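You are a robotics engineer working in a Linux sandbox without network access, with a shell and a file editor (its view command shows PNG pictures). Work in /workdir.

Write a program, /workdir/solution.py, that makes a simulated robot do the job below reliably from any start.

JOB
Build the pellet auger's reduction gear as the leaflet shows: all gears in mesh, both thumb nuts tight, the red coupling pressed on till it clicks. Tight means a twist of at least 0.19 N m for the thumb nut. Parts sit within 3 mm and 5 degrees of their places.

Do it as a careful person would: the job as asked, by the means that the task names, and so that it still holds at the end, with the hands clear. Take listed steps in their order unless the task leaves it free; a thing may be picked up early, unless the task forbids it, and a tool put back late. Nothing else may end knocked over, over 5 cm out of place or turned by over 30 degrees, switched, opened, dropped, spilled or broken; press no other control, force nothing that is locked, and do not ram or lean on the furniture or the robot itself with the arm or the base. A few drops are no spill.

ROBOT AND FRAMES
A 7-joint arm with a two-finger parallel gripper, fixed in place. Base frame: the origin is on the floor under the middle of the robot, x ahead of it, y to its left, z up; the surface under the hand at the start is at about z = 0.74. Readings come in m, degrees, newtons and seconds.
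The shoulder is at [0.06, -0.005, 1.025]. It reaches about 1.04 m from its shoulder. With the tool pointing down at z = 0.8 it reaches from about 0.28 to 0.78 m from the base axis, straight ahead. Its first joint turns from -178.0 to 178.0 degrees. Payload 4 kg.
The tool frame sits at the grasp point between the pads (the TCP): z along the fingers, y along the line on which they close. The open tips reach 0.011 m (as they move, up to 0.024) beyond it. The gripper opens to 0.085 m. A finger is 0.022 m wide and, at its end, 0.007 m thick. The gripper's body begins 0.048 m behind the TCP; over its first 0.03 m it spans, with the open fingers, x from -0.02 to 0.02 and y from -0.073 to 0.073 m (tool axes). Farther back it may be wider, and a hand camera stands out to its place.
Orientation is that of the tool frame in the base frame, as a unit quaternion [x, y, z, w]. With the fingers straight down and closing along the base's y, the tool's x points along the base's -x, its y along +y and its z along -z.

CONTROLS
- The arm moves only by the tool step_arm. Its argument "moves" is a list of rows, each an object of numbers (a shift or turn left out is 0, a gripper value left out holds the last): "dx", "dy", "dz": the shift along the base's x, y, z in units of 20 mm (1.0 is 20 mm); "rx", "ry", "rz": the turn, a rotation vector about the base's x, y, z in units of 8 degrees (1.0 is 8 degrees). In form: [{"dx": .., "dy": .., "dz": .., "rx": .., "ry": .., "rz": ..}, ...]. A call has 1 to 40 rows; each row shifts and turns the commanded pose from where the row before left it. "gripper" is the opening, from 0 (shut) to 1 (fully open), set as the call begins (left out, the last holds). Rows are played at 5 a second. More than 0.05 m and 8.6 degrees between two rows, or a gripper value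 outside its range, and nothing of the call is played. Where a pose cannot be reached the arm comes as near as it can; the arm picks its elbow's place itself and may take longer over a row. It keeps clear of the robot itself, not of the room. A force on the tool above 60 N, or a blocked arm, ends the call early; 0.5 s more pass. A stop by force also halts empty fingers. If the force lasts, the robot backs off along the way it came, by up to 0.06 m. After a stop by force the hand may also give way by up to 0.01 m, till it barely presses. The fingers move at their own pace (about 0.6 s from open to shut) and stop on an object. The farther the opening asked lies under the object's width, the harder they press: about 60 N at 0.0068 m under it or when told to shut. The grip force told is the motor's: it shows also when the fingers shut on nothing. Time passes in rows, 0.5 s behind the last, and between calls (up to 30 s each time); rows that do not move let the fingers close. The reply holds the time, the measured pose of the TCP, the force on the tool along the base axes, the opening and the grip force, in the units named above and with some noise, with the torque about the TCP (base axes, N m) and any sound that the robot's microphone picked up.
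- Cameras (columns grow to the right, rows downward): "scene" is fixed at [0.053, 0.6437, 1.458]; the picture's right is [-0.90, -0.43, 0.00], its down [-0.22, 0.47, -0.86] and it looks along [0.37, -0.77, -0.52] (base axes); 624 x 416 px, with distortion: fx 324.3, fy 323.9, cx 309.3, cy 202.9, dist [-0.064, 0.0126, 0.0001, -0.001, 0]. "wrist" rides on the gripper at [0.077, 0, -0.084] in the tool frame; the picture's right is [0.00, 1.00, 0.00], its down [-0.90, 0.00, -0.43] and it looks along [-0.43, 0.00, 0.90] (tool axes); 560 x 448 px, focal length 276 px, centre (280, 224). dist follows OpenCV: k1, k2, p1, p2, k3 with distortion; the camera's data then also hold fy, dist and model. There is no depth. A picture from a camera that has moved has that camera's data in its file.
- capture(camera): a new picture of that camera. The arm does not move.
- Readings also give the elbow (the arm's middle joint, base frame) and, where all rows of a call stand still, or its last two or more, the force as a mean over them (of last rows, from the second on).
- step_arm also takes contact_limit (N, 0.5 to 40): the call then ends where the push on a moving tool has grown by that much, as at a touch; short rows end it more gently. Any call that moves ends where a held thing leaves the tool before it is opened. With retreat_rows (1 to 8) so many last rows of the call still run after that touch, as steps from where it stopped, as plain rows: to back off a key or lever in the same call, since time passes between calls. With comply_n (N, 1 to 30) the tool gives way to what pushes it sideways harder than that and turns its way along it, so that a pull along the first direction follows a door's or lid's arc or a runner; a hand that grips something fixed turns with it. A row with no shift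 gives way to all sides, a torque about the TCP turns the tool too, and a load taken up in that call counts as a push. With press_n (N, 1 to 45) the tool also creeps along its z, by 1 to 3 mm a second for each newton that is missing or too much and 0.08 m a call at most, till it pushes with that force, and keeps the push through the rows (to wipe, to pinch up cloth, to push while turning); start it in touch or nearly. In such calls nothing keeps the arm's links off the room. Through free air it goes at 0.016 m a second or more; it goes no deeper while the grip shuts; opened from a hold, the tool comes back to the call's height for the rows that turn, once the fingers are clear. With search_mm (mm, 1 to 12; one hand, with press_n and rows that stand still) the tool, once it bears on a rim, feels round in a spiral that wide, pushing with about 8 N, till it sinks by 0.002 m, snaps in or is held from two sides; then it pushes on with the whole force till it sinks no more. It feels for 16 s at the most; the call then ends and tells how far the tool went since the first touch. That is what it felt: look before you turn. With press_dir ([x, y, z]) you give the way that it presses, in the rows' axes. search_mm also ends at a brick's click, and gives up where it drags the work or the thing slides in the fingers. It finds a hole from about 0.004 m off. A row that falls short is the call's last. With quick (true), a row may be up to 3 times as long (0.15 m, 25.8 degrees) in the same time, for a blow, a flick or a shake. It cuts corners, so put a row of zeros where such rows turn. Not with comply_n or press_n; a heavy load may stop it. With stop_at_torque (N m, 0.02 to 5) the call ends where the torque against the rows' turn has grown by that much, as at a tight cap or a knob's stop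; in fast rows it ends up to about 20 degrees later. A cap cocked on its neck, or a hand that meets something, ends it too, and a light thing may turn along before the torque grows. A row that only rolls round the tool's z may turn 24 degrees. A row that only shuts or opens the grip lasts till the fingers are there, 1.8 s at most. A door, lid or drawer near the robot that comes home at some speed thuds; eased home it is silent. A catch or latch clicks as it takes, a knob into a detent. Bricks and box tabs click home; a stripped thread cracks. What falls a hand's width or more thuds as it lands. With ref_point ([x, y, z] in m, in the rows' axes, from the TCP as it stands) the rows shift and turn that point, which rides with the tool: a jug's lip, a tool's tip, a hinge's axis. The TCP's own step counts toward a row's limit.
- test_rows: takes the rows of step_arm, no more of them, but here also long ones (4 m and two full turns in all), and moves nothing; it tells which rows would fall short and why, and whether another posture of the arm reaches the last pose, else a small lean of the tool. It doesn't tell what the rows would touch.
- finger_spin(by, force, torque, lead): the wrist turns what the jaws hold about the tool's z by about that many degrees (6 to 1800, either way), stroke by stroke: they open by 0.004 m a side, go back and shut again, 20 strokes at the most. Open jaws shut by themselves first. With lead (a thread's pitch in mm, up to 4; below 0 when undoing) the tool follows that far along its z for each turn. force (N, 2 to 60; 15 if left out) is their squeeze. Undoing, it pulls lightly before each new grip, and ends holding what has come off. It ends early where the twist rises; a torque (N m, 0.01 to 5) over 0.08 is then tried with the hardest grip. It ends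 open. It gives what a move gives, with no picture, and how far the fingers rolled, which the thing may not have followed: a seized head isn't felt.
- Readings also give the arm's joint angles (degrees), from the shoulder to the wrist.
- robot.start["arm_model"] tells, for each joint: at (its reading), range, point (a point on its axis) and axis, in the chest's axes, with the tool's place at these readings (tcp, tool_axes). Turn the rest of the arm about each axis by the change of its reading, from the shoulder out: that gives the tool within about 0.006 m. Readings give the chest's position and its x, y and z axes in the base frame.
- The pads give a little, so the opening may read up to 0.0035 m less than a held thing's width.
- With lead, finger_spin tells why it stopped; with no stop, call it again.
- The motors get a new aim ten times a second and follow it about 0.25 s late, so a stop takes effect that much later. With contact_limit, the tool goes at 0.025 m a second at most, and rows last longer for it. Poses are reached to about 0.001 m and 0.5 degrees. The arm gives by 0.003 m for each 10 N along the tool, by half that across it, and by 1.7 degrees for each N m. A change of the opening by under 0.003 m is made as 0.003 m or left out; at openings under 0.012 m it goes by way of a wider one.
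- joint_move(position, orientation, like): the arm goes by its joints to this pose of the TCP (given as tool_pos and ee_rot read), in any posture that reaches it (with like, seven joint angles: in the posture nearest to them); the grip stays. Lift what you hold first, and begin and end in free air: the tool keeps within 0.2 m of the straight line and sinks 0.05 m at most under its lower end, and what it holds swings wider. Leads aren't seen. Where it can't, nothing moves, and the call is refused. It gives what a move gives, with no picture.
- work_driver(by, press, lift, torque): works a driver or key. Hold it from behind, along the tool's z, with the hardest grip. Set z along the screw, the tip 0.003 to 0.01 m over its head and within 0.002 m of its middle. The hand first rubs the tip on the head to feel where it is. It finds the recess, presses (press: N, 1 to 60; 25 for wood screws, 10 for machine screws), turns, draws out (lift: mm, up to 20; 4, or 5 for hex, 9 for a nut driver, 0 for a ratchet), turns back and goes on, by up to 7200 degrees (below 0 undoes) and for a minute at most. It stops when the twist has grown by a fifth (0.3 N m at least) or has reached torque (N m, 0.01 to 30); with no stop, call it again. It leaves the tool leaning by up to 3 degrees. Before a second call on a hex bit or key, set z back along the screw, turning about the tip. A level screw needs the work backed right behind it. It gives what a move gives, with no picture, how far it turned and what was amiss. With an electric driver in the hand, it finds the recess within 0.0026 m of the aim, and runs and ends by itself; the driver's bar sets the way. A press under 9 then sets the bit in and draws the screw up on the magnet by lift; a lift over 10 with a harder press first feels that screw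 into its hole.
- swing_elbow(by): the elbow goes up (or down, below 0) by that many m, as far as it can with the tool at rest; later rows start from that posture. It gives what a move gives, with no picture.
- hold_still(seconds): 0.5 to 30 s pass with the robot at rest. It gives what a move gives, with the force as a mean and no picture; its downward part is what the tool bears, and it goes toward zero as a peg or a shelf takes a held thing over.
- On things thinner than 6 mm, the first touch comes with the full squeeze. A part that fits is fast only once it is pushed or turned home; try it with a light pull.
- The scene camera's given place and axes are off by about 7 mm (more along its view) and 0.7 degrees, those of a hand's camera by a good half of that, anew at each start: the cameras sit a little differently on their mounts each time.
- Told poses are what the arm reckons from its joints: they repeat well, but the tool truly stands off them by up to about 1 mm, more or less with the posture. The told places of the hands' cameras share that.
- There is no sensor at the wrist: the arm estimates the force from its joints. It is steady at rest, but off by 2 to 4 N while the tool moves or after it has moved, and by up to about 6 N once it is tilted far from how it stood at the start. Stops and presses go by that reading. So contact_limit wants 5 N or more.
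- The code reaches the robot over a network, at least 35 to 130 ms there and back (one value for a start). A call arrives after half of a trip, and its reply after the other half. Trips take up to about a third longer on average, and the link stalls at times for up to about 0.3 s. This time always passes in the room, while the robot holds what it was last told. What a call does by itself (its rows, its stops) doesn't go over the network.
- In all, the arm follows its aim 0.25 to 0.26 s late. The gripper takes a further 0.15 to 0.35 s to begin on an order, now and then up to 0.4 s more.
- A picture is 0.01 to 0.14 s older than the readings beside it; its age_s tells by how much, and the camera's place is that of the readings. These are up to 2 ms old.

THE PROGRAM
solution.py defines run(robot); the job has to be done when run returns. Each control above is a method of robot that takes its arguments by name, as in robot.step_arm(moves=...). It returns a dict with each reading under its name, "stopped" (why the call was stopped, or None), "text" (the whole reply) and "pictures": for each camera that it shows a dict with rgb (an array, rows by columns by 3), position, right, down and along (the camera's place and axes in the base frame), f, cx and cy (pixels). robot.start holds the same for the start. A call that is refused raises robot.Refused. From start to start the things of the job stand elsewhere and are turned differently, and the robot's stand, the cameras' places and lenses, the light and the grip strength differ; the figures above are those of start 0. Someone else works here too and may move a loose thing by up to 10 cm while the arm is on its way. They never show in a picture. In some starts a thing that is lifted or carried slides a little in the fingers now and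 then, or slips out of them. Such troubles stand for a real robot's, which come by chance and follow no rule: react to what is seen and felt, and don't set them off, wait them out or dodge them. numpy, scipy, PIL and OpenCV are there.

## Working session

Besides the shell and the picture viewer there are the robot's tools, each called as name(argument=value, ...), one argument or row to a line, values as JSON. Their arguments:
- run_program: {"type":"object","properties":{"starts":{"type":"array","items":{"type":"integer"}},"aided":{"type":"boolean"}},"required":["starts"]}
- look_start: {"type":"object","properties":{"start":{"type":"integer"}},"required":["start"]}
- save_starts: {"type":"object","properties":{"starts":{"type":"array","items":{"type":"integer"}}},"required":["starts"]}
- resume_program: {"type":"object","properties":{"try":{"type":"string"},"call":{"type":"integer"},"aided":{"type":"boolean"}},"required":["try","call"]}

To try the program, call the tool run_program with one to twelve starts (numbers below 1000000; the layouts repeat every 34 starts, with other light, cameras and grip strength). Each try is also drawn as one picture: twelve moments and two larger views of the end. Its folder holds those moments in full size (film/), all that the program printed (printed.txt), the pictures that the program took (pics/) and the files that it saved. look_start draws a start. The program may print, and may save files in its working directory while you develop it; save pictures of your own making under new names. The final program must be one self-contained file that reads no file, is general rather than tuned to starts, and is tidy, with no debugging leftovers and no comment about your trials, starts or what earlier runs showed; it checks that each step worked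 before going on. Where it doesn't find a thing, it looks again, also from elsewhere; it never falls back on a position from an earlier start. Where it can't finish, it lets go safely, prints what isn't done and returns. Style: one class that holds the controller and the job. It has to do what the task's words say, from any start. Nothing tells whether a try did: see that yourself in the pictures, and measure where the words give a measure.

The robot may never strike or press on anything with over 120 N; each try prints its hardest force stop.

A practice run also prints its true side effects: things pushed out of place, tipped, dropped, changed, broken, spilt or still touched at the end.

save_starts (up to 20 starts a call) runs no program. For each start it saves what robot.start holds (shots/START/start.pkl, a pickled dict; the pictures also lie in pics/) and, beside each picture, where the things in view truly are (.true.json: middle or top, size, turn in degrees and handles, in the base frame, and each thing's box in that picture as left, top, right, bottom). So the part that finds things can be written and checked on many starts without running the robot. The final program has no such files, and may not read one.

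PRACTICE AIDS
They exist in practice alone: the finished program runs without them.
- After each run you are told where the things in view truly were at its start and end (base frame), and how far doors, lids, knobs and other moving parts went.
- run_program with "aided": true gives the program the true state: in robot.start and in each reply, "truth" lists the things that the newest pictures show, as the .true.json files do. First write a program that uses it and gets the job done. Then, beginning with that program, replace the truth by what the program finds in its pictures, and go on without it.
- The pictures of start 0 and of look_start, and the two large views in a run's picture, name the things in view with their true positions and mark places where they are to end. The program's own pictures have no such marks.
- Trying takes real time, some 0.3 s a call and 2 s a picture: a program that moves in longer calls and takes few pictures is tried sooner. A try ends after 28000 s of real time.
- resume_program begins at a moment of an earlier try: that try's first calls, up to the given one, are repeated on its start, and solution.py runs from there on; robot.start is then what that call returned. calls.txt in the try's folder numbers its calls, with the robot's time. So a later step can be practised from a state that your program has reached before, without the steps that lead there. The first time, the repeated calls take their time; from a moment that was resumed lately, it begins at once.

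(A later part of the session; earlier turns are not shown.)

```bash
cd /workdir && sed -n 1,350p src/job.py
```

```text
# ------------------------------------------------------------------------------------------------
# The job
# ------------------------------------------------------------------------------------------------

def step(kind, x, seat, mouth, skew, fall, shaft=0, teeth=0, tight=False):
    """A step of the leaflet; lengths are in mm, in the frame of the base.

    The part goes in at x. Its underside meets its hole or shaft at the height mouth and ends at
    seat; at the height teeth, a gear's teeth meet its neighbour's. It may be held up to skew
    degrees off its axis and let go up to fall above its seat. shaft is the width of what stands
    out of it then; tight tells that it has to be pressed on.
    """
    return Record(kind=kind, x=x, seat=seat, mouth=mouth, skew=skew, fall=fall, shaft=shaft,
                  teeth=teeth, tight=tight)


STEPS = [
    step('pin', -19.2, 6, 16, 70, 1),
    step('pin', 19.2, 6, 16, 70, 1),
    step('bearing', -57.5, 11, 16, 0, 2.5, tight=True),
    step('bearing', 57.5, 11, 16, 0, 2.5, tight=True),
    step('short spacer', 19.2, 16, 63, 70, 38, shaft=8),
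    step('wheel', -57.5, 10.5, 19, 70, 1),
    step('double gear', -19.2, 16, 63, 30, 1, shaft=8, teeth=29),
    step('short spacer', -19.2, 43, 63, 70, 12, shaft=8),
    step('double gear', 19.2, 29, 63, 30, 1, shaft=8, teeth=41),
    step('long spacer', -111, 16, 79, 70, 45, shaft=8),
    step('long spacer', 111, 16, 79, 70, 45, shaft=8),
    step('pinion', 57.5, 11.5, 19, 70, 1, teeth=22.5),
    step('plate', 0, 57, 79, 20, 1),
    step('bearing', -57.5, 62, 87, 0, 6, shaft=9.7, tight=True),
    step('bearing', 57.5, 62, 81.5, 0, 6, shaft=9.7, tight=True),
    step('nut', -111, 67, 79, 0, 1),
    step('nut', 111, 67, 79, 0, 1),
    step('coupling', -57.5, 72.5, 87, 0, 1, tight=True),
]
ATTEMPTS = 10
LONGEST_JOB = 7000
NUT_TORQUE = 0.28
HARDEST_PUSH = 52
FULL_OPENING = 0.085
CAMERA = np.array([0.077, 0, -0.085])
WORK_MIDDLE, WORK_HALF = (0.4, 0.15), 0.85
# The rings of a survey: the camera's distance, height and tilt, and its azimuths about the base.
RINGS = ((0.34, 1.04, 8, range(-60, 61, 24)), (0.46, 1.06, 20, range(60, -61, -24)),
         (0.60, 1.06, 20, range(-60, 61, 20)), (0.72, 1.13, 30, range(55, -56, -22)))


class Setback(Exception):
    """An attempt has gone wrong; the message says what was seen or felt."""


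class GearJob:
    """The controller of the arm, what is known of the table, and the job."""

    def __init__(self, robot):
        self.robot = robot
        self.mount = np.zeros(6)
        self.tone = self.base = self.leaflet = self.floor_plan = None
        self.fixtures, self.loose, self.phantoms, self.tried = [], [], [], []
        self.done = 0
        self.held = None
        self.clicked = False
        self.note(robot.start)
        self.aim = self.tool

    # The arm ------------------------------------------------------------------------------------

    def note(self, reply):
        self.tool = pose(reply['tool_pos'], Rotation.from_quat(reply['ee_rot']).as_matrix())
        self.time, self.opening, self.joints = reply['time'], reply['gripper_width'], reply['joint angles']
        self.force = np.array(reply.get('mean force', reply['ft_force']))
        self.stopped = reply['stopped'] or ''
        self.clicked |= any(sound in reply['text'] for sound in ('click', 'snap'))

    def call(self, name, **arguments):
        """Runs a control, and checks that a held part is still held as it was."""
        try:
            self.note(getattr(self.robot, name)(**arguments))
        except self.robot.Refused as refusal:
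            raise Setback(f'{name} was refused: {refusal}') from refusal
        self.aim = self.tool
        if self.held and ('left the tool' in self.stopped or self.opening < self.held.width - 0.004):
            raise Setback(f'the {self.held.kind} slipped from the fingers')

    def follow(self, poses, stride=0.04, still=0, **options):
        """Moves the tool in straight lines through poses; a stop ends it."""
        rows, last = [], self.aim
        for goal in poses:
            shift = goal.p - last.p
            spin = Rotation.from_matrix(goal.R @ last.R.T).as_rotvec(degrees=True)
            count = int(max(np.linalg.norm(shift) / stride, np.linalg.norm(spin) / 8.4)) + 1
            values = (np.r_[shift / 0.02, spin / 8] / count).tolist()
            rows += [dict(zip(('dx', 'dy', 'dz', 'rx', 'ry', 'rz'), values))] * count
            last = goal
        rows += [{'dz': 0}] * still
        for first in range(0, len(rows), 40):
            self.call('step_arm', moves=rows[first:first + 40], **options)
            if self.stopped:
                return
        if self.is_at(last, 0.0012, 1):
            self.aim = pose(0.7 * last.p + 0.3 * self.tool.p, self.tool.R)

    def is_at(self, goal, shift, degrees):
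        return (np.linalg.norm(goal.p - self.tool.p) < shift
                and np.degrees(Rotation.from_matrix(goal.R @ self.tool.R.T).magnitude()) < degrees)

    def grip(self, opening):
        self.follow([], still=1, gripper=min(1, opening / FULL_OPENING))

    def rise(self, by, **options):
        self.follow([raised(self.aim, by)], **{'stride': 0.015, **options})

    def touch(self, goal, stride=0.0025, limit=6):
        """Moves gently toward a goal; tells whether something was touched."""
        self.follow([goal], stride, contact_limit=limit)
        return bool(self.stopped)

    def travel(self, goal, opening=None, exact=True):
        """Goes to a pose over everything that is known; if not exact, as near above it as is clear."""
        options = {} if opening is None else {'gripper': min(1, opening / FULL_OPENING)}
        points = hand_points(round(max(self.opening, opening or 0) / MM))
        if self.held:
            points = np.vstack([points, spread(self.held, skin(self.held.kind)[::7])])
        ground = self.ground(0.016)
        if not exact:
            goal = raised(goal, max(0, clash(ground, spread(goal, points)) + 0.012))
        poses = route(self.aim, self.joints[4] + self.joints[6], goal, points, ground)
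        self.follow(poses, 0.033 if self.held else 0.045, still=2, **options)
        for _ in range(2):
            if exact and not self.stopped and self.is_at(goal, 0.03, 15) and not self.is_at(goal, 0.002, 1.5):
                self.follow([goal], 0.015, still=2)
        if self.stopped:
            raise Setback(f'the arm was stopped on its way: {self.stopped}')
        if exact and not self.is_at(goal, 0.004, 3):
            raise Setback('the arm fell short of a pose')

    def unwind(self, azimuth):
        """Brings the arm, high over the table, into its plain posture."""
        self.rise(max(0, 1.0 - self.tool.p[2]), stride=0.04)
        self.call('joint_move', position=(SHOULDER + turn('z', azimuth) @ [0.45, 0, 0]).tolist(),
                  orientation=Rotation.from_matrix(pointing(azimuth, 0)).as_quat().tolist(),
                  like=[-azimuth, 15, 0, 95, 0, 70, 0])

    def push(self, lowest, most, sway=0):
        """Presses straight down till the force is most or the tool is at the height lowest.

        The arm gives way sideways under the load; each short stroke takes that back. With sway,
        the strokes work to and fro by so much, to free what jams. Gives the height reached.
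        """
        line, rest, sent, level = self.tool.p, self.force, np.zeros(3), self.tool.p[2]
        for count in range(40):
            load = self.force - rest
            if load[2] > most or level < lowest:
                break
            side = line - self.tool.p + 0.00015 * np.sign(load) * np.maximum(abs(load) - 2, 0)
            stroke = np.r_[np.clip(0.8 * side[:2], -0.002, 0.002),
                           -np.clip(0.0003 * (most + 1 - load[2]), 0.0005, 0.0012 if sway else 0.0025)]
            stroke += turn('z', 120 * count)[0] * sway
            sent += stroke
            self.call('step_arm', moves=[dict(zip(('dx', 'dy', 'dz'), (stroke / 0.02).tolist())), {'dz': 0}])
            level = min(level, self.tool.p[2])
            if self.stopped:
                return level
        self.aim = pose(line + sent, self.tool.R)
        self.follow([pose([*line[:2], level + 0.0005], self.tool.R)], 0.004, still=1)
        return level

    # What is known ------------------------------------------------------------------------------

    def slot(self, task, z=None):
        """A step's part on the base: in its seat, or at height z above it."""
        return thing(task.kind, local(self.base, task.x, 0, task.seat if z is None else z), self.base.R)

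    def assembly(self):
        return [self.base] + [self.slot(task) for task in STEPS[:self.done]] if self.base else []

    def known(self, but=None):
        return self.assembly() + self.fixtures + [part for part in self.loose if part is not but]

    def ground(self, margin, but=None):
        if self.floor_plan is None:
            self.floor_plan = patch(WORK_MIDDLE, WORK_HALF, 0.002, self.leaflet)
        return relief(self.floor_plan, self.known(but), margin)

    def missing(self):
        needed = Counter(task.kind for task in STEPS[self.done:])
        return list((needed - Counter(part.kind for part in self.loose)).elements())

    def forget(self, parts):
        self.loose = [part for part in self.loose if not any(part is other for other in parts)]

    # Looking ------------------------------------------------------------------------------------

    def look(self):
        picture = self.robot.capture(camera='wrist')['pictures']['wrist']
        return make_view(picture, self.tool, self.opening, self.mount)

    def look_from(self, tools):
        """Views from poses of the tool, with the hand open."""
        views = []
        for tool in tools:
            self.travel(tool, FULL_OPENING, exact=False)
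            views.append(self.look())
        if self.base is None:
            self.tone = find_tone(views)
        for view in views:
            read_view(view, self.tone)
        return views

    def look_round(self, rings, azimuth):
        return self.look_from(
            pose(SHOULDER * [1, 1, 0] + turn('z', azimuth + a) @ ([out, 0, z] - pointing(0, tilt) @ CAMERA),
                 pointing(azimuth + a, tilt)) for out, z, tilt, azimuths in rings for a in azimuths)

    def look_at(self, point, away=0.115, sides=((0, -0.06), (0, 0.06))):
        """Views of a point from some way off, shifted out and sideways."""
        out, azimuth = bearing_of(point)
        axes = pointing(azimuth, np.clip((out - 0.55) * 110, 0, 35))
        centre = point - axes[:, 2] * away + turn('z', azimuth) @ [max(-0.02, 0.24 - out), 0, 0]
        tools = [pose(centre + turn('z', azimuth) @ [ahead, side, 0], axes) for ahead, side in sides]
        if np.linalg.norm(tools[0].p - self.tool.p) > np.linalg.norm(tools[-1].p - self.tool.p):
            tools.reverse()
        return self.look_from(tools)

    def explain(self, views):
        for view in views:
            paint(view, sheet_of(self.leaflet) + self.known())

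    def find_base(self, views, area):
        """Finds the base afresh, with whatever is already built on it."""
        for view in views:
            paint(view, sheet_of(self.leaflet))
        for base in find_slabs('base', views, area):
            near = nearest_views(views, base.p, 8)
            if near and refine(base, near, FLAT, reaches=(12, 8, 6, 4, 3, 2, 1.5, 1)).match > 0.2:
                if face_label(base, near):
                    self.base = base
                    return True
        return False

    def check_base(self, views, others=()):
        """Corrects the base's place by new views; False if it isn't where it was."""
        base = thing('base', self.base.p, self.base.R)
        refine(base, views, FLAT * [0.3, 0.3, 1, 1, 1, 0.3], self.assembly()[1:] + list(others),
               reaches=(6, 4, 3, 2, 1.5, 1))
        if base.match > 0.3:
            self.base = base
        return base.match > 0.3

    def find_plate(self, views, area):
        self.explain(views)
        for rough in find_slabs('plate', views, area, floors=(TABLE, TABLE + height('board'))):
            plate = fit_plate(rough, nearest_views(views, rough.p, 5), self.known())
            if plate.match > 0.3:
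                self.loose.append(plate)

    def find_missing(self, views, area, hints=(), least=SURE):
        if 'plate' in self.missing():
            self.find_plate(views, area)
        self.explain(views)
        wanted = [kind for kind in self.missing() if kind != 'plate']
        self.loose += find_parts(wanted, views, area, self.known(), hints, least)

    def survey(self, shift=0):
        """Looks over the whole table and finds everything on it anew."""
        whole = patch(WORK_MIDDLE, WORK_HALF, 0.005, self.leaflet)
        first, views = self.base is None, []
        if first:
            views = self.look_round([(0.55, 1.1, 15, (-10, 20, 50))], shift)
            if not self.find_base(views, whole):
                raise Setback('the base is not in sight')
        views += self.look_round(RINGS, bearing_of(self.base.p)[1] + shift)
        self.leaflet, self.floor_plan = find_leaflet(views, whole) or self.leaflet, None
        whole = patch(WORK_MIDDLE, WORK_HALF, 0.005, self.leaflet)
        if first:
            self.calibrate(views)
        elif not self.check_base(nearest_views(views, self.base.p, 6)):
            self.find_base(views, whole)
        hints, self.fixtures, self.loose = [part for part in self.loose if part.kind != 'plate'], [], []
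        self.explain(views)
        for board in find_slabs('board', views, whole, 2):
            refine(board, nearest_views(views, board.p, 8), FLAT, reaches=(8, 6, 4, 3, 2, 1.5, 1))
            self.fixtures += [board] + find_fixtures(board, views)
        for holder in self.fixtures:
            if holder.kind == 'pin holder' and 'pin' in self.missing():
                self.loose += find_pin(holder, views)
        area = patch(WORK_MIDDLE, WORK_HALF, 0.003, self.leaflet)
        area.free &= hull(area, self.known(), self.leaflet, 0.3 if shift else 0.13)
        for place in self.phantoms:
            row, column = cell(area, place)
            area.free[row - 4:row + 5, column - 4:column + 5] = False
        self.find_missing(views, area, hints, LIKELY)

    def calibrate(self, views):
        """Finds how the camera sits on the hand, from views of the base from all sides."""
        out, azimuth = bearing_of(self.base.p)
        over = SHOULDER * [1, 1, 0] + turn('z', azimuth) @ [min(out - 0.04, 0.62), 0, 0.905]
        views += self.look_from(pose(over, pointing(azimuth + roll, tilt))
                                for roll, tilt in ((100, 0), (50, 20), (-50, -15), (-100, 0)))
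        refine(self.base, nearest_views(views, self.base.p, 10), FLAT,
               reaches=(12, 8, 6, 4, 3, 2, 1.5, 1, 1), mount=self.mount)
        for view in views:
            place_view(view, self.mount)

    def inspect(self, part):
        """Looks closely at a part and its neighbours; gives the part as it lies now, or None."""
        centre = middle(part)
        if part.kind == 'plate':
            views = self.look_at(centre, 0.17, ((0, -0.1), (0.05, 0), (0, 0.1)))
            near = [other for other in self.loose if np.linalg.norm(middle(other) - centre) < 0.15]
        else:
            views = self.look_at(centre)
            near = [other for other in self.loose if np.linalg.norm(middle(other) - centre) < 0.06
                    and other.kind != 'plate']
        self.forget(near)
        for holder in self.fixtures:
            if holder.kind == 'pin holder' and any(
                    other.kind == 'pin' and np.linalg.norm(other.p - holder.p) < 0.006 for other in near):
                self.loose += find_pin(holder, views)
        self.find_missing(views, patch(centre, 0.2 if part.kind == 'plate' else 0.13, 0.002, self.leaflet),
                          [other for other in near if other.kind != 'plate'])
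        again = [other for other in self.loose if other.kind == part.kind
                 and np.linalg.norm(middle(other) - centre) < 0.03]
        if not again:
            self.phantoms.append(centre)
        return min(again, key=lambda other: np.linalg.norm(middle(other) - centre), default=None)

    def search_near(self, point):
        """Looks from higher up at everything round a point."""
        point = np.r_[point[:2], TABLE + 0.02]
        views = self.look_at(point, 0.2, ((-0.05, -0.12), (0.06, -0.04), (-0.05, 0.04), (0.06, 0.12)))
        area = patch(point, 0.26, 0.003, self.leaflet)
        if np.linalg.norm(self.base.p - point) < 0.2 and not self.check_base(views):
            self.find_base(views, area)
        self.find_missing(views, area, least=LIKELY)

    def search(self, kind):
        """Surveys the table from other places till a part shows; it may be under the plate."""
        for shift in (10, -8, 4):
            self.survey(shift)
            if any(part.kind == kind for part in self.loose):
                return
            self.phantoms = []
            for plate in [part for part in self.loose if part.kind == 'plate']:
                self.uncover(plate)
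                if any(part.kind == kind for part in self.loose):
                    return
```

```bash
cd /workdir && sed -n 351,700p src/job.py; cat src/trace.py
```

```text
        raise Setback(f'no {kind} is in sight')

    def choose(self, kind):
        """A part of a kind, looked at closely; one that lies on the base or the plate comes first."""
        for _ in range(6):
            if not any(part.kind == kind for part in self.loose):
                self.search(kind)
            slabs = [self.base] + [part for part in self.loose if part.kind == 'plate']
            part = min((part for part in self.loose if part.kind == kind), key=lambda part: (
                not any(lies_on(part, slab) for slab in slabs), np.linalg.norm(part.p - self.base.p)))
            seen = self.inspect(part)
            if seen:
                return seen
            if kind in self.missing():
                self.search_near(part.p)
        raise Setback(f'no {kind} is where it seemed to be')

    # Picking up and setting down ----------------------------------------------------------------

    def plan(self, part, goals, skew, fall):
        others = self.ground(0.002, but=part), self.ground(0.006, but=part)
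        return plan_carry(part, goals, (self.ground(0.002), others[1]), others, skew, fall, self.tried)

    def pick(self, part, plan):
        """Takes a part with the planned grip, after a last look from just above it."""
        self.tried += [plan.tool, tool_for(plan.goal, plan.held)]
        top = spread(part, skin(part.kind))[:, 2].max()
        hover = max(0.03, top + 0.012 - spread(plan.tool, UP * 0.024)[2])
        self.travel(raised(plan.tool, hover), plan.held.width + ROOM)
        others = [other for other in self.known(but=part) if np.linalg.norm(other.p - part.p) < 0.2]
        seen = refine(thing(part.kind, part.p, part.R), [self.look()], [0.001, 0.001] + [1e-4] * 4, others,
                      reaches=(3, 2, 1.5, 1))
        shift = middle(seen) - middle(part)
        self.forget([part])
        if seen.match < 0.2 or np.linalg.norm(shift) > 0.004:
            raise Setback(f'the {part.kind} is no longer where it was')
        grasp = pose(plan.tool.p + shift, plan.tool.R)
        self.follow([raised(grasp, hover - 0.004)])
        if self.touch(grasp, 0.005, 8) and self.tool.p[2] > grasp.p[2] + 0.0015:
            raise Setback(f'the hand met something on its way to the {part.kind}')
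        self.follow([grasp], still=1)
        short = (grasp.p - self.tool.p) @ grasp.R * [1, 0, 1]
        self.grip(0)
        if abs(self.opening - plan.held.width) > 0.003:
            self.phantoms.append(middle(part))
            raise Setback(f'the fingers did not close on the {part.kind}')
        self.held = Record(**{**vars(plan.held), 'p': plan.held.p + short})
        self.held.imprint = imprint(self.held, self.look(), self.tool)
        self.rise(0.02, stride=0.005)
        self.rise(0.025, still=1)
        self.held = fit_held(self.held, self.look(), self.tool)

    def let_go(self):
        """Opens the fingers where they are and takes them straight up."""
        width, self.held = self.opening, None
        self.grip(width + 0.008)

    def set_down(self, goal):
        """Sets the held part down by touch; gives it as it should then lie."""
        self.travel(raised(tool_for(goal, self.held), 0.025))
        self.held = fit_held(self.held, self.look(), self.tool)
        tool = tool_for(goal, self.held)
        self.follow([raised(tool, 0.008)], 0.01)
        self.touch(raised(tool, -0.008), 0.002, 5)
        part = carried(self.tool, self.held)
        self.let_go()
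        self.rise(0.02, stride=0.006)
        self.loose.append(part)
        return part

    def set_aside(self, part, avoid=()):
        """Moves a part to a free spot, as nearly upright as one carry can make it."""
        ground = relief(self.floor_plan, self.known(but=part) + list(avoid), 0.004)
        goals = rest_goals(part, ground, hull(ground, self.known(but=part)[:1] + self.fixtures, self.leaflet, 0))
        plan = self.plan(part, goals, 180, 0.003)
        if plan:
            self.pick(part, plan)
            return self.set_down(plan.goal)
        return None

    def clear(self, parts):
        """Moves parts out of the way; tells whether there were any."""
        for part in parts:
            part = self.inspect(part) if any(part is other for other in self.loose) else None
            if part:
                self.set_aside(part, avoid=[part])
        return bool(parts)

    def uncover(self, plate):
        """Moves the plate off what it may hide, and looks there."""
        self.clear([part for part in self.loose if lies_on(part, plate)])
        self.clear([part for part in self.loose if part.kind == 'plate'])
        self.search_near(plate.p)

    def fetch(self, task):
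        """Takes a part for a step, with a grip by which it can be fitted; gives the plan."""
        part, moved = self.choose(task.kind), None
        for _ in range(6):
            slabs = [self.base] + [part] * (task.kind == 'plate')
            if self.clear([other for other in self.loose if other is not part
                           and any(lies_on(other, slab) for slab in slabs)]):
                part = self.choose(task.kind)
                continue
            turns = range(0, 360, 180 if task.kind == 'plate' else 15)
            goals = [Record(p=self.slot(task).p, R=self.base.R @ turn('z', spin), spin=spin, cost=0)
                     for spin in turns]
            plan = self.plan(part, goals, task.skew, task.fall * MM)
            if plan:
                self.pick(part, plan)
                return plan
            no_room_at_slot = moved and part.R[2, 2] > 0.98
            moved = None if no_room_at_slot else self.set_aside(part)
            if not moved:
                crowded = middle(self.slot(task) if no_room_at_slot else part)
                self.clear(sorted((other for other in self.loose if other is not part),
                                  key=lambda other: np.linalg.norm(middle(other) - crowded))[:1])
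            part = (moved and self.inspect(moved)) or self.choose(task.kind)
        raise Setback(f'the {task.kind} cannot be gripped in a way that fits')

    # Fitting ------------------------------------------------------------------------------------

    def over_slot(self, task, plan, z):
        """The tool's pose with the held part's underside at height z over a step's place."""
        return tool_for(pose(self.slot(task, z).p, self.base.R @ turn('z', plan.goal.spin)), self.held)

    def level(self):
        """The height (mm) of the held part's underside in the base's frame."""
        return (spread(self.tool, self.held.p)[2] - self.base.p[2]) / MM

    def drift(self, task):
        """How far the held part is to the side of a step's place."""
        return (spread(self.tool, self.held.p) - self.slot(task).p) * [1, 1, 0]

    def line_up(self, task, plan):
        """Brings the held part just over its place, correcting both by what the camera sees.

        The plate would hide the base, so it is first held to one side.
        """
        wide = task.kind == 'plate'
        top = max(task.mouth + 8 * wide, task.teeth + 2)
        over = self.over_slot(task, plan, top + 22)
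        self.travel(min((pose(over.p + self.base.R[:, 1] * side * wide, over.R) for side in (-0.07, 0.07)),
                        key=strain))
        for z, hidden_by_it in ((top + 7, False), (top + 3, wide)):
            view = self.look()
            self.held = fit_held(self.held, view, self.tool)
            if not hidden_by_it and not self.check_base([view], [carried(self.tool, self.held)]):
                raise Setback('the base is no longer where it was')
            self.follow([self.over_slot(task, plan, z)], 0.012, still=2)

    def feel(self, **options):
        """Presses the held part down lightly, and lets the arm feel for the way in."""
        self.call('step_arm', moves=[{'dz': 0}] * 8, press_n=9, press_dir=[0, 0, -1], **options)

    def next_tooth(self, degrees):
        """Lifts the held gear off its neighbour's teeth, and turns it about its own axis."""
        lifted = raised(self.aim, 0.0035)
        part = carried(lifted, self.held)
        self.follow([lifted, tool_for(pose(part.p, turn('z', degrees) @ part.R), self.held)])

    def remedies(self, task, z):
        """What to try, in turn, for a part that has stopped at the height z."""
        spiral = partial(self.feel, search_mm=2 if task.seat < 12 and task.tight else 4)
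        give_way = partial(self.feel, comply_n=2)
        turns = [partial(self.next_tooth, degrees) for degrees in (11, -22, 16.5, -11, 22)]
        if task.teeth and -2.2 < z - task.teeth < 4:
            return turns + [spiral]
        if z > task.mouth - 4 and task.kind != 'plate':
            return [spiral] + turns[:2] * (task.kind == 'pinion')
        return [give_way, spiral, give_way]

    def lower(self, task, plan):
        """Lowers the held part into its place; tells whether it is far enough in to go on."""
        floor, stuck, remedies = task.seat + plan.lift / MM, np.inf, []
        enough = task.mouth - 1.5 if task.tight or task.kind == 'nut' else floor + 2.5
        while True:
            self.touch(raised(self.aim, -max(self.level() - floor + 1.5, 10 * (self.force[2] > 4)) * MM))
            if np.linalg.norm(self.drift(task)) > 0.006:
                return False
            if self.level() < enough:
                return True
            if self.level() < stuck - 2:
                stuck, remedies = self.level(), self.remedies(task, self.level())
            if not remedies:
                return stuck < (task.teeth or task.mouth) - 4
            remedies.pop(0)()

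    def insert(self, task):
        """Fetches a step's part and puts it in as far as the fingers can follow; gives its height."""
        plan = self.fetch(task)
        for _ in range(3):
            self.line_up(task, plan)
            if self.lower(task, plan):
                break
            self.rise((max(task.mouth, task.teeth) + 12 - self.level()) * MM, stride=0.005)
        else:
            raise Setback(f'the {task.kind} does not go in')
        if task.tight and task.seat > 12:
            self.push(self.over_slot(task, plan, task.seat + plan.lift / MM + 1).p[2], 25)
        self.base = thing('base', self.base.p + self.drift(task), self.base.R)
        z = self.level()
        self.let_go()
        return z

    def hover(self, task, z, opening):
        """Brings the finger tips, pointing down, to the height z over a step's place."""
        goals = [pose(self.slot(task, z).p + UP * finger_reach(opening), self.base.R @ pointing(spin, 0))
                 for spin in (0, 180)]
        goal = min(goals, key=strain)
        if angle(self.tool.R[:, 2], -UP) < 2 and np.linalg.norm((goal.p - self.tool.p)[:2]) < 0.005:
            goal.R = pointing(heading(self.tool.R[:, 0]), 0)
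            self.rise(max(0, goal.p[2] - self.aim.p[2]), stride=0.01)
            self.grip(opening)
            self.follow([goal], 0.01, still=1)
        else:
            self.rise(0.02, stride=0.01)
            self.travel(raised(goal, 0.02))
            self.grip(opening)
            self.follow([goal], 0.01, still=1)

    def press_home(self, task, z, sway):
        """Presses a part, now at the height z, down with the finger tips; gives its height after."""
        opening = task.shaft * MM + 0.003 if task.shaft else 0
        self.hover(task, z + height(task.kind) / MM + 6, opening)
        home = self.slot(task).p[2] + height(task.kind) + finger_reach(opening)
        self.touch(pose([*self.aim.p[:2], home - 0.004], self.aim.R))
        return task.seat + (self.push(home - 0.004, HARDEST_PUSH if task.tight else 20, sway) - home) / MM

    def tighten(self, task, z):
        """Spins the nut that stands at the height z down its stud, till it has twice held the twist."""
        self.hover(task, z + 9, 0.034)
        held = 0
        for _ in range(8):
            self.call('finger_spin', by=1800, force=15, torque=NUT_TORQUE, lead=1.25)
            held = held + 1 if 'twist' in self.stopped else 0
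            if held == 2:
                return
        raise Setback('the nut does not come tight')

    def seen_height(self, task):
        """The height at which the camera finds a step's part over its place, or None."""
        top = self.slot(task).p[2] + height(task.kind) + finger_reach(self.opening)
        self.travel(pose([*self.aim.p[:2], max(self.aim.p[2], top + 0.025)], self.aim.R), exact=False)
        self.grip(max(0.05, self.opening))
        views = [read_view(self.look(), self.tone)]
        for again in (False, True):
            if again:
                views = self.look_at(middle(self.slot(task)), 0.12)
            self.check_base(views, [self.slot(task)])
            self.explain(views)
            part = find_on_axis(self.slot(task), task.mouth + 2 - task.seat, views, self.assembly())
            z = (part.p - self.base.p)[2] / MM
            if part.quality > (0.6 if again else 0.9) and (again or z < task.seat + 1.8):
                return z
        return None

    def bring_home(self, task, z):
        """Takes a part that stands at the height z over its place home; tells whether it sits.

        What has to be pressed on is measured by touch, the rest by the camera.
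        """
        if task.kind == 'nut':
            self.tighten(task, z)
        for sway in (0, 0.0015, 0.0025):
            if task.tight or (sway and task.kind != 'nut'):
                z = self.press_home(task, z, sway)
            if not task.tight:
                z = self.seen_height(task)
            if z is None or z < task.seat - 2.3:
                return False
            if z < task.seat + (1.2 if task.tight else 1.8) and (self.clicked or task.kind != 'coupling'):
                break
        return z < task.seat + 2.2

    def attempt(self, task, again):
        """One attempt at a step. After a setback, the part may lie in its place or near the hand."""
        if again:
            place, empty = self.tool.p + self.tool.R[:, 2] * 0.02, self.free_hand()
            if empty and self.fixtures and np.linalg.norm((place - self.slot(task).p)[:2]) < 0.12:
                z = self.seen_height(task)
                if z is not None and self.bring_home(task, z):
                    self.forget([part for part in self.loose if np.linalg.norm(part.p - self.slot(task).p) < 0.03])
                    return
            if abs(self.joints[2]) > 60 or abs(self.joints[4]) > 120:
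                self.unwind(bearing_of(place)[1])
            if self.fixtures:
                self.search_near(place)
        if not self.fixtures:
            self.unwind(0)
            self.survey(-15 * again)
        self.clicked = False
        if not self.bring_home(task, self.insert(task)):
            raise Setback(f'the {task.kind} does not sit in its place')

    def free_hand(self):
        """Takes the hand up, or sets a part that it still holds down; tells whether it was empty."""
        held, self.held = self.held, None
        if held:
            self.follow([], still=3)
        if not held or self.opening < 0.004:
            self.grip(self.opening + 0.008)
            self.rise(0.04)
            return True
        self.held = Record(**{**vars(held), 'width': self.opening})
        self.rise(0.03, stride=0.006)
        part, ground = carried(self.tool, held), self.ground(0.004)
        goals = rest_goals(part, ground, hull(ground, [self.base] + self.fixtures, self.leaflet, 0))
        if not goals:
            raise Setback(f'there is no free spot for the {part.kind}')
        self.set_down(min(goals, key=lambda goal: goal.cost + strain(tool_for(goal, held))))
        return False

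    def run(self):
        setbacks = 0
        while self.done < len(STEPS) and setbacks < ATTEMPTS and self.time < LONGEST_JOB:
            try:
                self.attempt(STEPS[self.done], setbacks)
                self.done, self.tried, setbacks = self.done + 1, [], 0
            except Setback as setback:
                print(f'Step {self.done + 1}: {setback}.')
                setbacks += 1
        self.finish()

    def finish(self):
        """Leaves the hand empty and clear of the work, and says how far the job has come."""
        for _ in range(3):
            try:
                self.free_hand()
                azimuth = bearing_of(self.tool.p)[1]
                self.travel(pose(SHOULDER + turn('z', azimuth) @ [0.45, 0, 0], pointing(azimuth, 0)), exact=False)
                break
            except Setback as setback:
                print(f'While clearing the hand: {setback}.')
        left = [task.kind for task in STEPS[self.done:]]
        print(f'Not fitted: {", ".join(left)}.' if left else 'The reduction gear is built.')


def run(robot):
    GearJob(robot).run()


# ---- DEV TRACE (not part of the final program) ----
import pickle as _pk, time as _tm, traceback as _tb, resource as _rs
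_T = open('trace.txt', 'w'); _V = open('views.pkl', 'wb'); _S = Record(t=0, n=0, depth=0, calls=0, job=None, truth=None)
np.set_printoptions(precision=4, suppress=True, linewidth=200)
def _f(x):
    if isinstance(x, Record):
        if hasattr(x, 'seat'): return f'<{x.kind} {x.x} {x.seat}>'
        if hasattr(x, 'rgb'): return f'v{x.n}'
        if hasattr(x, 'tool'): return f'<plan c{x.cost:.2f} skew{angle(x.held.R[:,2],-UP):.0f} tilt{angle(x.tool.R[:,2],-UP):.0f} held{np.round(x.held.p*1e3,1)} w{x.held.width*1e3:.0f} lift{x.lift*1e3:.1f} q{np.round(posture(x.tool))} goal{x.goal.p} gt{angle(x.goal.R[:,2],UP):.0f} q{np.round(posture(tool_for(x.goal,x.held)))}>'
        if hasattr(x, 'width'): return f'<held {x.kind} {np.round(x.p*1e3,1)} a{heading(-x.R[[2,0],2]):.1f} m{getattr(x,"match",0):.2f}>'
        if hasattr(x, 'kind'): return f'<{x.kind} {x.p} t{angle(x.R[:,2],UP):.0f}' + (f' y{heading(x.R[:,0]):.1f}' if x.kind in SLABS else '') + ''.join(f' {k[0]}{getattr(x,k):.2f}' for k in ('match', 'quality') if hasattr(x, k)) + '>'
        if hasattr(x, 'p'): return f'<{x.p} y{heading(x.R[:,0]):.0f} t{angle(x.R[:,2],-UP):.0f}>'
        return '<rec>'
    if isinstance(x, (list, tuple)): return '[' + ','.join(map(_f, x[:24])) + ']'
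    if isinstance(x, (float, np.floating)): return f'{x:.4g}'
    return str(x)[:200]
def _w(s): _T.write(f'{_S.t:6.1f} ' + ' ' * _S.depth + s + '\n'); _T.flush()
def _state(j): return dict(base=j.base, loose=list(j.loose), fixtures=j.fixtures, leaflet=j.leaflet, done=j.done, held=j.held, mount=j.mount.copy(), tone=j.tone)
def _wrap(name, owner, show=(), quiet=False):
    f = getattr(owner, name) if owner else globals()[name]
    def g(*a, **k):
        c = _tm.process_time(); args = ' '.join(_f(a[i]) for i in show if i < len(a))
        if not quiet: _w(f'{name} {args}'); _S.depth += 1
        try: r = f(*a, **k)
        except Setback as e:
            if not getattr(e, 'seen', 0): _w(f'!! {e}'); e.seen = 1
            raise
        finally: _S.depth -= not quiet
        c = _tm.process_time() - c
        if quiet or r is not None: _w(f'{name}{" "+args if quiet else ""} -> {_f(r)}' + (f' cpu{c:.1f}' if c > 1 else '') + (f' {_f(_S.job.base)}' if 'base' in name else ''))
        if name in ('survey', 'search_near'): _w(f'loose {_f(_S.job.loose)} missing {_S.job.missing()} mount {_S.job.mount} cpu{c:.1f}')
        return r
    setattr(owner, name, g) if owner else globals().__setitem__(name, g)
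for _n, _s in dict(survey=(1,), inspect=(1,), search_near=(1,), search=(1,), pick=(1,), set_down=(1,), set_aside=(1,), line_up=(), lower=(), press_home=(2, 3), tighten=(2,), seen_height=(), attempt=(1, 2), next_tooth=(1,), free_hand=(), bring_home=(2,), push=(1, 2), unwind=(), uncover=()).items(): _wrap(_n, GearJob, _s)
for _n, _s in dict(plan=(), check_base=(1,), find_base=()).items(): _wrap(_n, GearJob, _s, True)
for _n, _s in dict(find_parts=(0,), fit_held=(1,), find_on_axis=(2,), find_pin=(), fit_plate=()).items(): _wrap(_n, None, _s, True)
_look = GearJob.look
def _look2(j):
    v = _look(j); v.n = _S.n; _S.n += 1
    _pk.dump(dict(n=v.n, t=_S.t, picture=_S.pic, tool=j.tool, opening=j.opening, state=_state(j), truth=_S.truth), _V); _V.flush()
    _w(f'look v{v.n}'); return v
GearJob.look = _look2
_follow = GearJob.follow
def _follow2(j, poses, *a, **k):
    _S.goal = poses[-1] if len(poses) else None
    try: return _follow(j, poses, *a, **k)
    finally: _S.goal = None
GearJob.follow = _follow2; _S.goal = None
class _Proxy:
    def __init__(s, r): s.r = r; s.start = r.start; s.Refused = r.Refused
    def __getattr__(s, name):
        def g(**k):
            r = getattr(s.r, name)(**k); _S.calls += 1; _S.truth = r.get('truth', _S.truth)
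            if name == 'capture': _S.pic = r['pictures']['wrist']; return r
            if r['time'] > DEV_CAP: raise RuntimeError('dev cap')
            _S.t = r['time']; p = np.array(r['tool_pos'])
            ex = [l for l in r['text'].split('\n') if not l.startswith(('time', 'tool_pos', 'ee_rot', 'ft_force', 'torque', 'gripper_w', 'finger_f', 'joint ang', 'elbow', 'chest', 'joints allow', 'taken', 'mean force'))]
            o = {a: (len(b) if a == 'moves' else round(b, 2) if isinstance(b, float) else b) for a, b in k.items() if a not in ('position', 'orientation', 'like', 'press_dir')}
            e = ''
            if _S.goal: e = f' e{np.round((p-_S.goal.p)*1e3,1)} {np.degrees(Rotation.from_matrix(Rotation.from_quat(r["ee_rot"]).as_matrix()@_S.goal.R.T).magnitude()):.1f}'
            h = _S.job and _S.job.held and _S.job.base
            if h: e += ' L%.1f' % ((p + Rotation.from_quat(r['ee_rot']).as_matrix() @ _S.job.held.p - _S.job.base.p)[2] * 1e3)
            _w(f'.{_S.calls} {name[:5]} {str(o)[1:-1].replace(chr(39),"")} p{p}{e} F{np.round(r.get("mean force", r["ft_force"]),1)} w{r["gripper_width"]} q{np.round(r["joint angles"]).astype(int)} {" | ".join(ex)[:230]}')
            return r
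        return g
DEV_CAP = 2300
import fcntl as _fc, ctypes as _ct
def _gate(name):
    f = getattr(GearJob, name)
    def g(*a, **k):
        h = open('/tmp/gear_lock%d' % (os.getpid() % 1 + _lockno()), 'w'); _fc.flock(h, _fc.LOCK_EX)
        try: return f(*a, **k)
        finally: _ct.CDLL('libc.so.6').malloc_trim(0); h.close()
    setattr(GearJob, name, g)
def _lockno():
    me = os.path.basename(os.getcwd()); return sorted(d for d in os.listdir('..') if d[:4] == me[:4]).index(me) % 5
_gate('survey')
START = int(os.getcwd().split('start')[-1]) if 'start' in os.getcwd() else -1
def run(robot):
    _S.job = j = GearJob(_Proxy(robot)); t = _tm.time()
    try:
        if START in DEV_HOOKS: DEV_HOOKS[START](j)
        elif DEV_STEPS < 0: j.unwind(0); j.survey(); j.look()
        else:
            if DEV_STEPS:
                attempt = j.attempt
                def limited(task, again):
                    if j.done >= DEV_STEPS: raise RuntimeError('dev end')
                    attempt(task, again)
                j.attempt = limited
            j.run()
    except Exception as e: _w(_tb.format_exc()); print(e if 'dev ' in str(e) else _tb.format_exc()[-400:])
    print('sim %.0f real %.0f cpu %.0f MB %.0f' % (_S.t, _tm.time() - t, _tm.process_time(), _rs.getrusage(0).ru_maxrss / 1e3))
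DEV_HOOKS = {}
```

```bash
cd /workdir && cat tr.sh; grep -n '!!' runs/026_start55/trace.txt | cut -c1-200; echo; grep -n '!!' runs/026_start36/trace.txt | cut -c1-200; echo; grep -n '!!' runs/026_start50/trace.txt | cut -c1-200
```

```text
#!/bin/bash
# tr.sh RUN START [from to] : compact trace
f=$(ls -d /workdir/runs/$(printf %03d $((10#$1)))_start$2)/trace.txt
awk -v a=${3:-0} -v b=${4:-99999} '$1>=a && $1<=b' $f | grep -v "look v" | sed -E 's/ q\[[-0-9 ]+\] / /; s/step_ moves: /m/; s/stopped in row ([0-9]+): the force on the tool changed by as much as was asked.*/TOUCH\1/; s/contact_limit/cl/; s/gripper/g/; s/\[ +/[/g; s/ +\]/]/g; s/([0-9.]) +([-0-9])/\1 \2/g; s/([^0-9])0\.([0-9])/\1.\2/g' | cut -c1-${W:-260}
1035:1093.7   !! the nut slipped from the fingers
1075:1125.5   !! the nut slipped from the fingers
1111:1155.0   !! the nut slipped from the fingers
1193:1411.6    !! the arm fell short of a pose
1201:1416.8   !! joint_move was refused: it found no way there; nothing moved
1209:1419.3   !! joint_move was refused: it found no way there; nothing moved
1217:1421.9   !! joint_move was refused: it found no way there; nothing moved
1225:1424.7   !! joint_move was refused: it found no way there; nothing moved
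1233:1427.5   !! joint_move was refused: it found no way there; nothing moved
1241:1430.1   !! joint_move was refused: it found no way there; nothing moved
1249:1432.5   !! joint_move was refused: it found no way there; nothing moved
1257:1434.8   !! joint_move was refused: it found no way there; nothing moved
1265:1437.2   !! joint_move was refused: it found no way there; nothing moved

181: 221.9   !! the fingers did not close on the bearing
278: 305.8    !! the bearing is no longer where it was
314: 342.2    !! the bearing is no longer where it was
350: 377.9    !! the bearing is no longer where it was
761: 721.0   !! the pinion slipped from the fingers
829: 795.2  !! the pinion does not sit in its place
915: 870.2   !! the arm fell short of a pose
922: 872.9    !! the arm fell short of a pose
929: 875.7    !! the arm fell short of a pose
936: 878.4    !! the arm fell short of a pose
943: 881.1    !! the arm fell short of a pose
950: 883.8    !! the arm fell short of a pose
957: 886.8    !! the arm fell short of a pose
964: 889.5    !! the arm fell short of a pose
970: 892.2   !! the arm fell short of a pose
976: 894.9   !! the arm fell short of a pose
982: 897.6   !! the arm fell short of a pose

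243: 273.4   !! the fingers did not close on the bearing
276: 301.5   !! the fingers did not close on the bearing
309: 329.6   !! the fingers did not close on the bearing
341: 358.2   !! the fingers did not close on the bearing
374: 387.3   !! the fingers did not close on the bearing
407: 414.8   !! the fingers did not close on the bearing
917: 868.9   !! the plate slipped from the fingers
1115:1132.7   !! no plate is in sight
1299:1389.7   !! no plate is in sight
1616:1832.9   !! no plate is in sight
```

```bash
cd /workdir && awk '$1>=1370 && $1<=1420' runs/026_start55/trace.txt | cut -c1-420
```

```text
1382.8    .748 finge by: 1800, force: 15, torque: 0.28, lead: 1.25 p[0.5447 0.2929 0.8434] F[ 1.4 -1.4 -1.3] w0.038 q[ 29  46  -4  76   5  59 -14] stops so far: 1, the hardest at 91 N | fingers rolled: 399.0 | strokes: 5 | stopped: the twist at the wrist rose to the torque asked for
1394.5    .749 finge by: 1800, force: 15, torque: 0.28, lead: 1.25 p[0.5443 0.2929 0.8435] F[1.7 0.3 1.8] w0.0385 q[ 30  46  -2  76   2  59 -22] stops so far: 1, the hardest at 91 N | fingers rolled: 1.0 | strokes: 2 | stopped: the twist at the wrist rose to the torque asked for
1394.5   seen_height 
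1396.1    .750 step_ moves: 5 p[0.544  0.2927 0.8717] e[-0.3 -0.2 -0.2] 0.1 F[0.7 0.2 0.7] w0.0385 q[ 30  44  -2  74   2  62 -22] stops so far: 1, the hardest at 91 N
1397.1    .751 step_ moves: 1, gripper: 0.59 p[0.544  0.2927 0.8716] F[0.8 0.2 0.3] w0.0504 q[ 30  44  -2  74   2  62 -22] stops so far: 1, the hardest at 91 N
1397.1    look v205
1397.1    check_base [v205] -> True <base [0.4656 0.3671 0.74  ] t0 y-43.2 m0.70>
1397.1    find_on_axis [v205] -> <nut [0.546  0.2921 0.8075] t0 m0.42 q1.61>
1397.1   seen_height -> 67.51
1397.1  bring_home -> True
1397.1 attempt <coupling -57.5 72.5> 0
1397.1  inspect <coupling [0.1682 0.3633 0.7417] t0 m0.60 q2.14>
1401.5   .753 step_ moves: 16, gripper: 1 p[0.2206 0.3276 0.8686] e[ 0.5  0.3 -0.1] 0.2 F[2.7 1.2 0.8] w0.0853 q[ 47  24 -21 116  13  42  -3] stops so far: 1, the hardest at 91 N
1401.5   look v206
1404.4   .755 step_ moves: 11, gripper: 1 p[0.105  0.3613 0.8683] e[ 0.   0.2 -0.4] 0.2 F[ 0.6 -0.9  0.2] w0.0853 q[ 66  24 -22 116  13  42 -23] stops so far: 1, the hardest at 91 N
1404.4   look v207
1404.4   find_parts [coupling] -> [<coupling [0.1684 0.3637 0.765 ] t180 m0.58 q1.99>]
1404.4  inspect -> <coupling [0.1684 0.3637 0.765 ] t180 m0.58 q1.99>
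1404.4  plan  -> None
1404.4  set_aside <coupling [0.1684 0.3637 0.765 ] t180 m0.58 q1.99>
1404.4   plan  -> <plan c7.42 skew110 tilt70 held[ 7.9  0.  13.2] w25 lift0.0 q[133. -87. -69. -27.] goal[0.1931 0.5596 0.7644] gt90 q[43. -1. 89. -1.]> cpu1.1
1404.4   pick <coupling [0.1684 0.3637 0.765 ] t180 m0.58 q1.99>
1411.6    .757 step_ moves: 20, gripper: 0.41 p[0.1333 0.3597 0.8286] e[-21.9   3.5  36.4] 33.9 F[ 0.7 -0.5  0.4] w0.0351 q[  87   39  -33  140   94   59 -154] out of reach, approached as far as the arm can: row 11 (row 11: the arm would meet the robot's body; short by 0.004 m and 4.0 degrees) | stops so far: 1, the hardest at 91 N
1411.6    !! the arm fell short of a pose
1411.6 attempt <coupling -57.5 72.5> 1
1411.6  free_hand 
1412.6   .758 step_ moves: 1, gripper: 0.51 p[0.1333 0.3596 0.8285] F[ 0.6 -0.7  0.3] w0.0432 q[  87   39  -33  140   94   59 -154] stops so far: 1, the hardest at 91 N
1416.0   .759 step_ moves: 3 p[0.1337 0.3595 0.8681] e[ 0.4 -0.2 -0.5] 0.1 F[ 0.6  0.6 -0.4] w0.0432 q[  61   68  -88  137   88  112 -147] stops so far: 1, the hardest at 91 N
1416.0  free_hand -> True
1416.0  unwind 
1416.8   .760 step_ moves: 4 p[0.1338 0.3593 0.8725] e[   0.4   -0.3 -127.8] 0.0 F[ 0.8  0.4 -1.1] w0.0432 q[  61   67  -89  137   87  111 -147] out of reach, approached as far as the arm can: row 1 (row 1: the arm would meet the robot's body; short by 0.029 m and 0.0 degrees) | stops so far: 1, the hardest at 91 N
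1416.8   !! joint_move was refused: it found no way there; nothing moved
1416.8 attempt <coupling -57.5 72.5> 2
1416.8  free_hand 
1417.8   .761 step_ moves: 1, gripper: 0.6 p[0.1337 0.3593 0.8724] F[ 0.8  0.4 -1. ] w0.0512 q[  61   67  -89  137   87  112 -147] stops so far: 1, the hardest at 91 N
1418.6   .762 step_ moves: 3 p[0.1337 0.3593 0.8746] e[ -0.1   0.  -37.9] 0.2 F[0.9 0.3 0.2] w0.0512 q[  61   67  -89  137   87  111 -147] out of reach, approached as far as the arm can: row 1 (row 1: the arm would meet the robot's body; short by 0.012 m and 0.0 degrees) | stops so far: 1, the hardest at 91 N
1418.6  free_hand -> True
1418.6  unwind 
1419.3   .763 step_ moves: 4 p[0.1336 0.3594 0.8745] e[  -0.1    0.1 -125.5] 0.2 F[1.1 0.4 0.4] w0.0512 q[  61   67  -89  137   87  111 -147] out of reach, approached as far as the arm can: row 1 (row 1: the arm would meet the robot's body; short by 0.031 m and 0.0 degrees) | stops so far: 1, the hardest at 91 N
1419.3   !! joint_move was refused: it found no way there; nothing moved
1419.3 attempt <coupling -57.5 72.5> 3
1419.3  free_hand 
```

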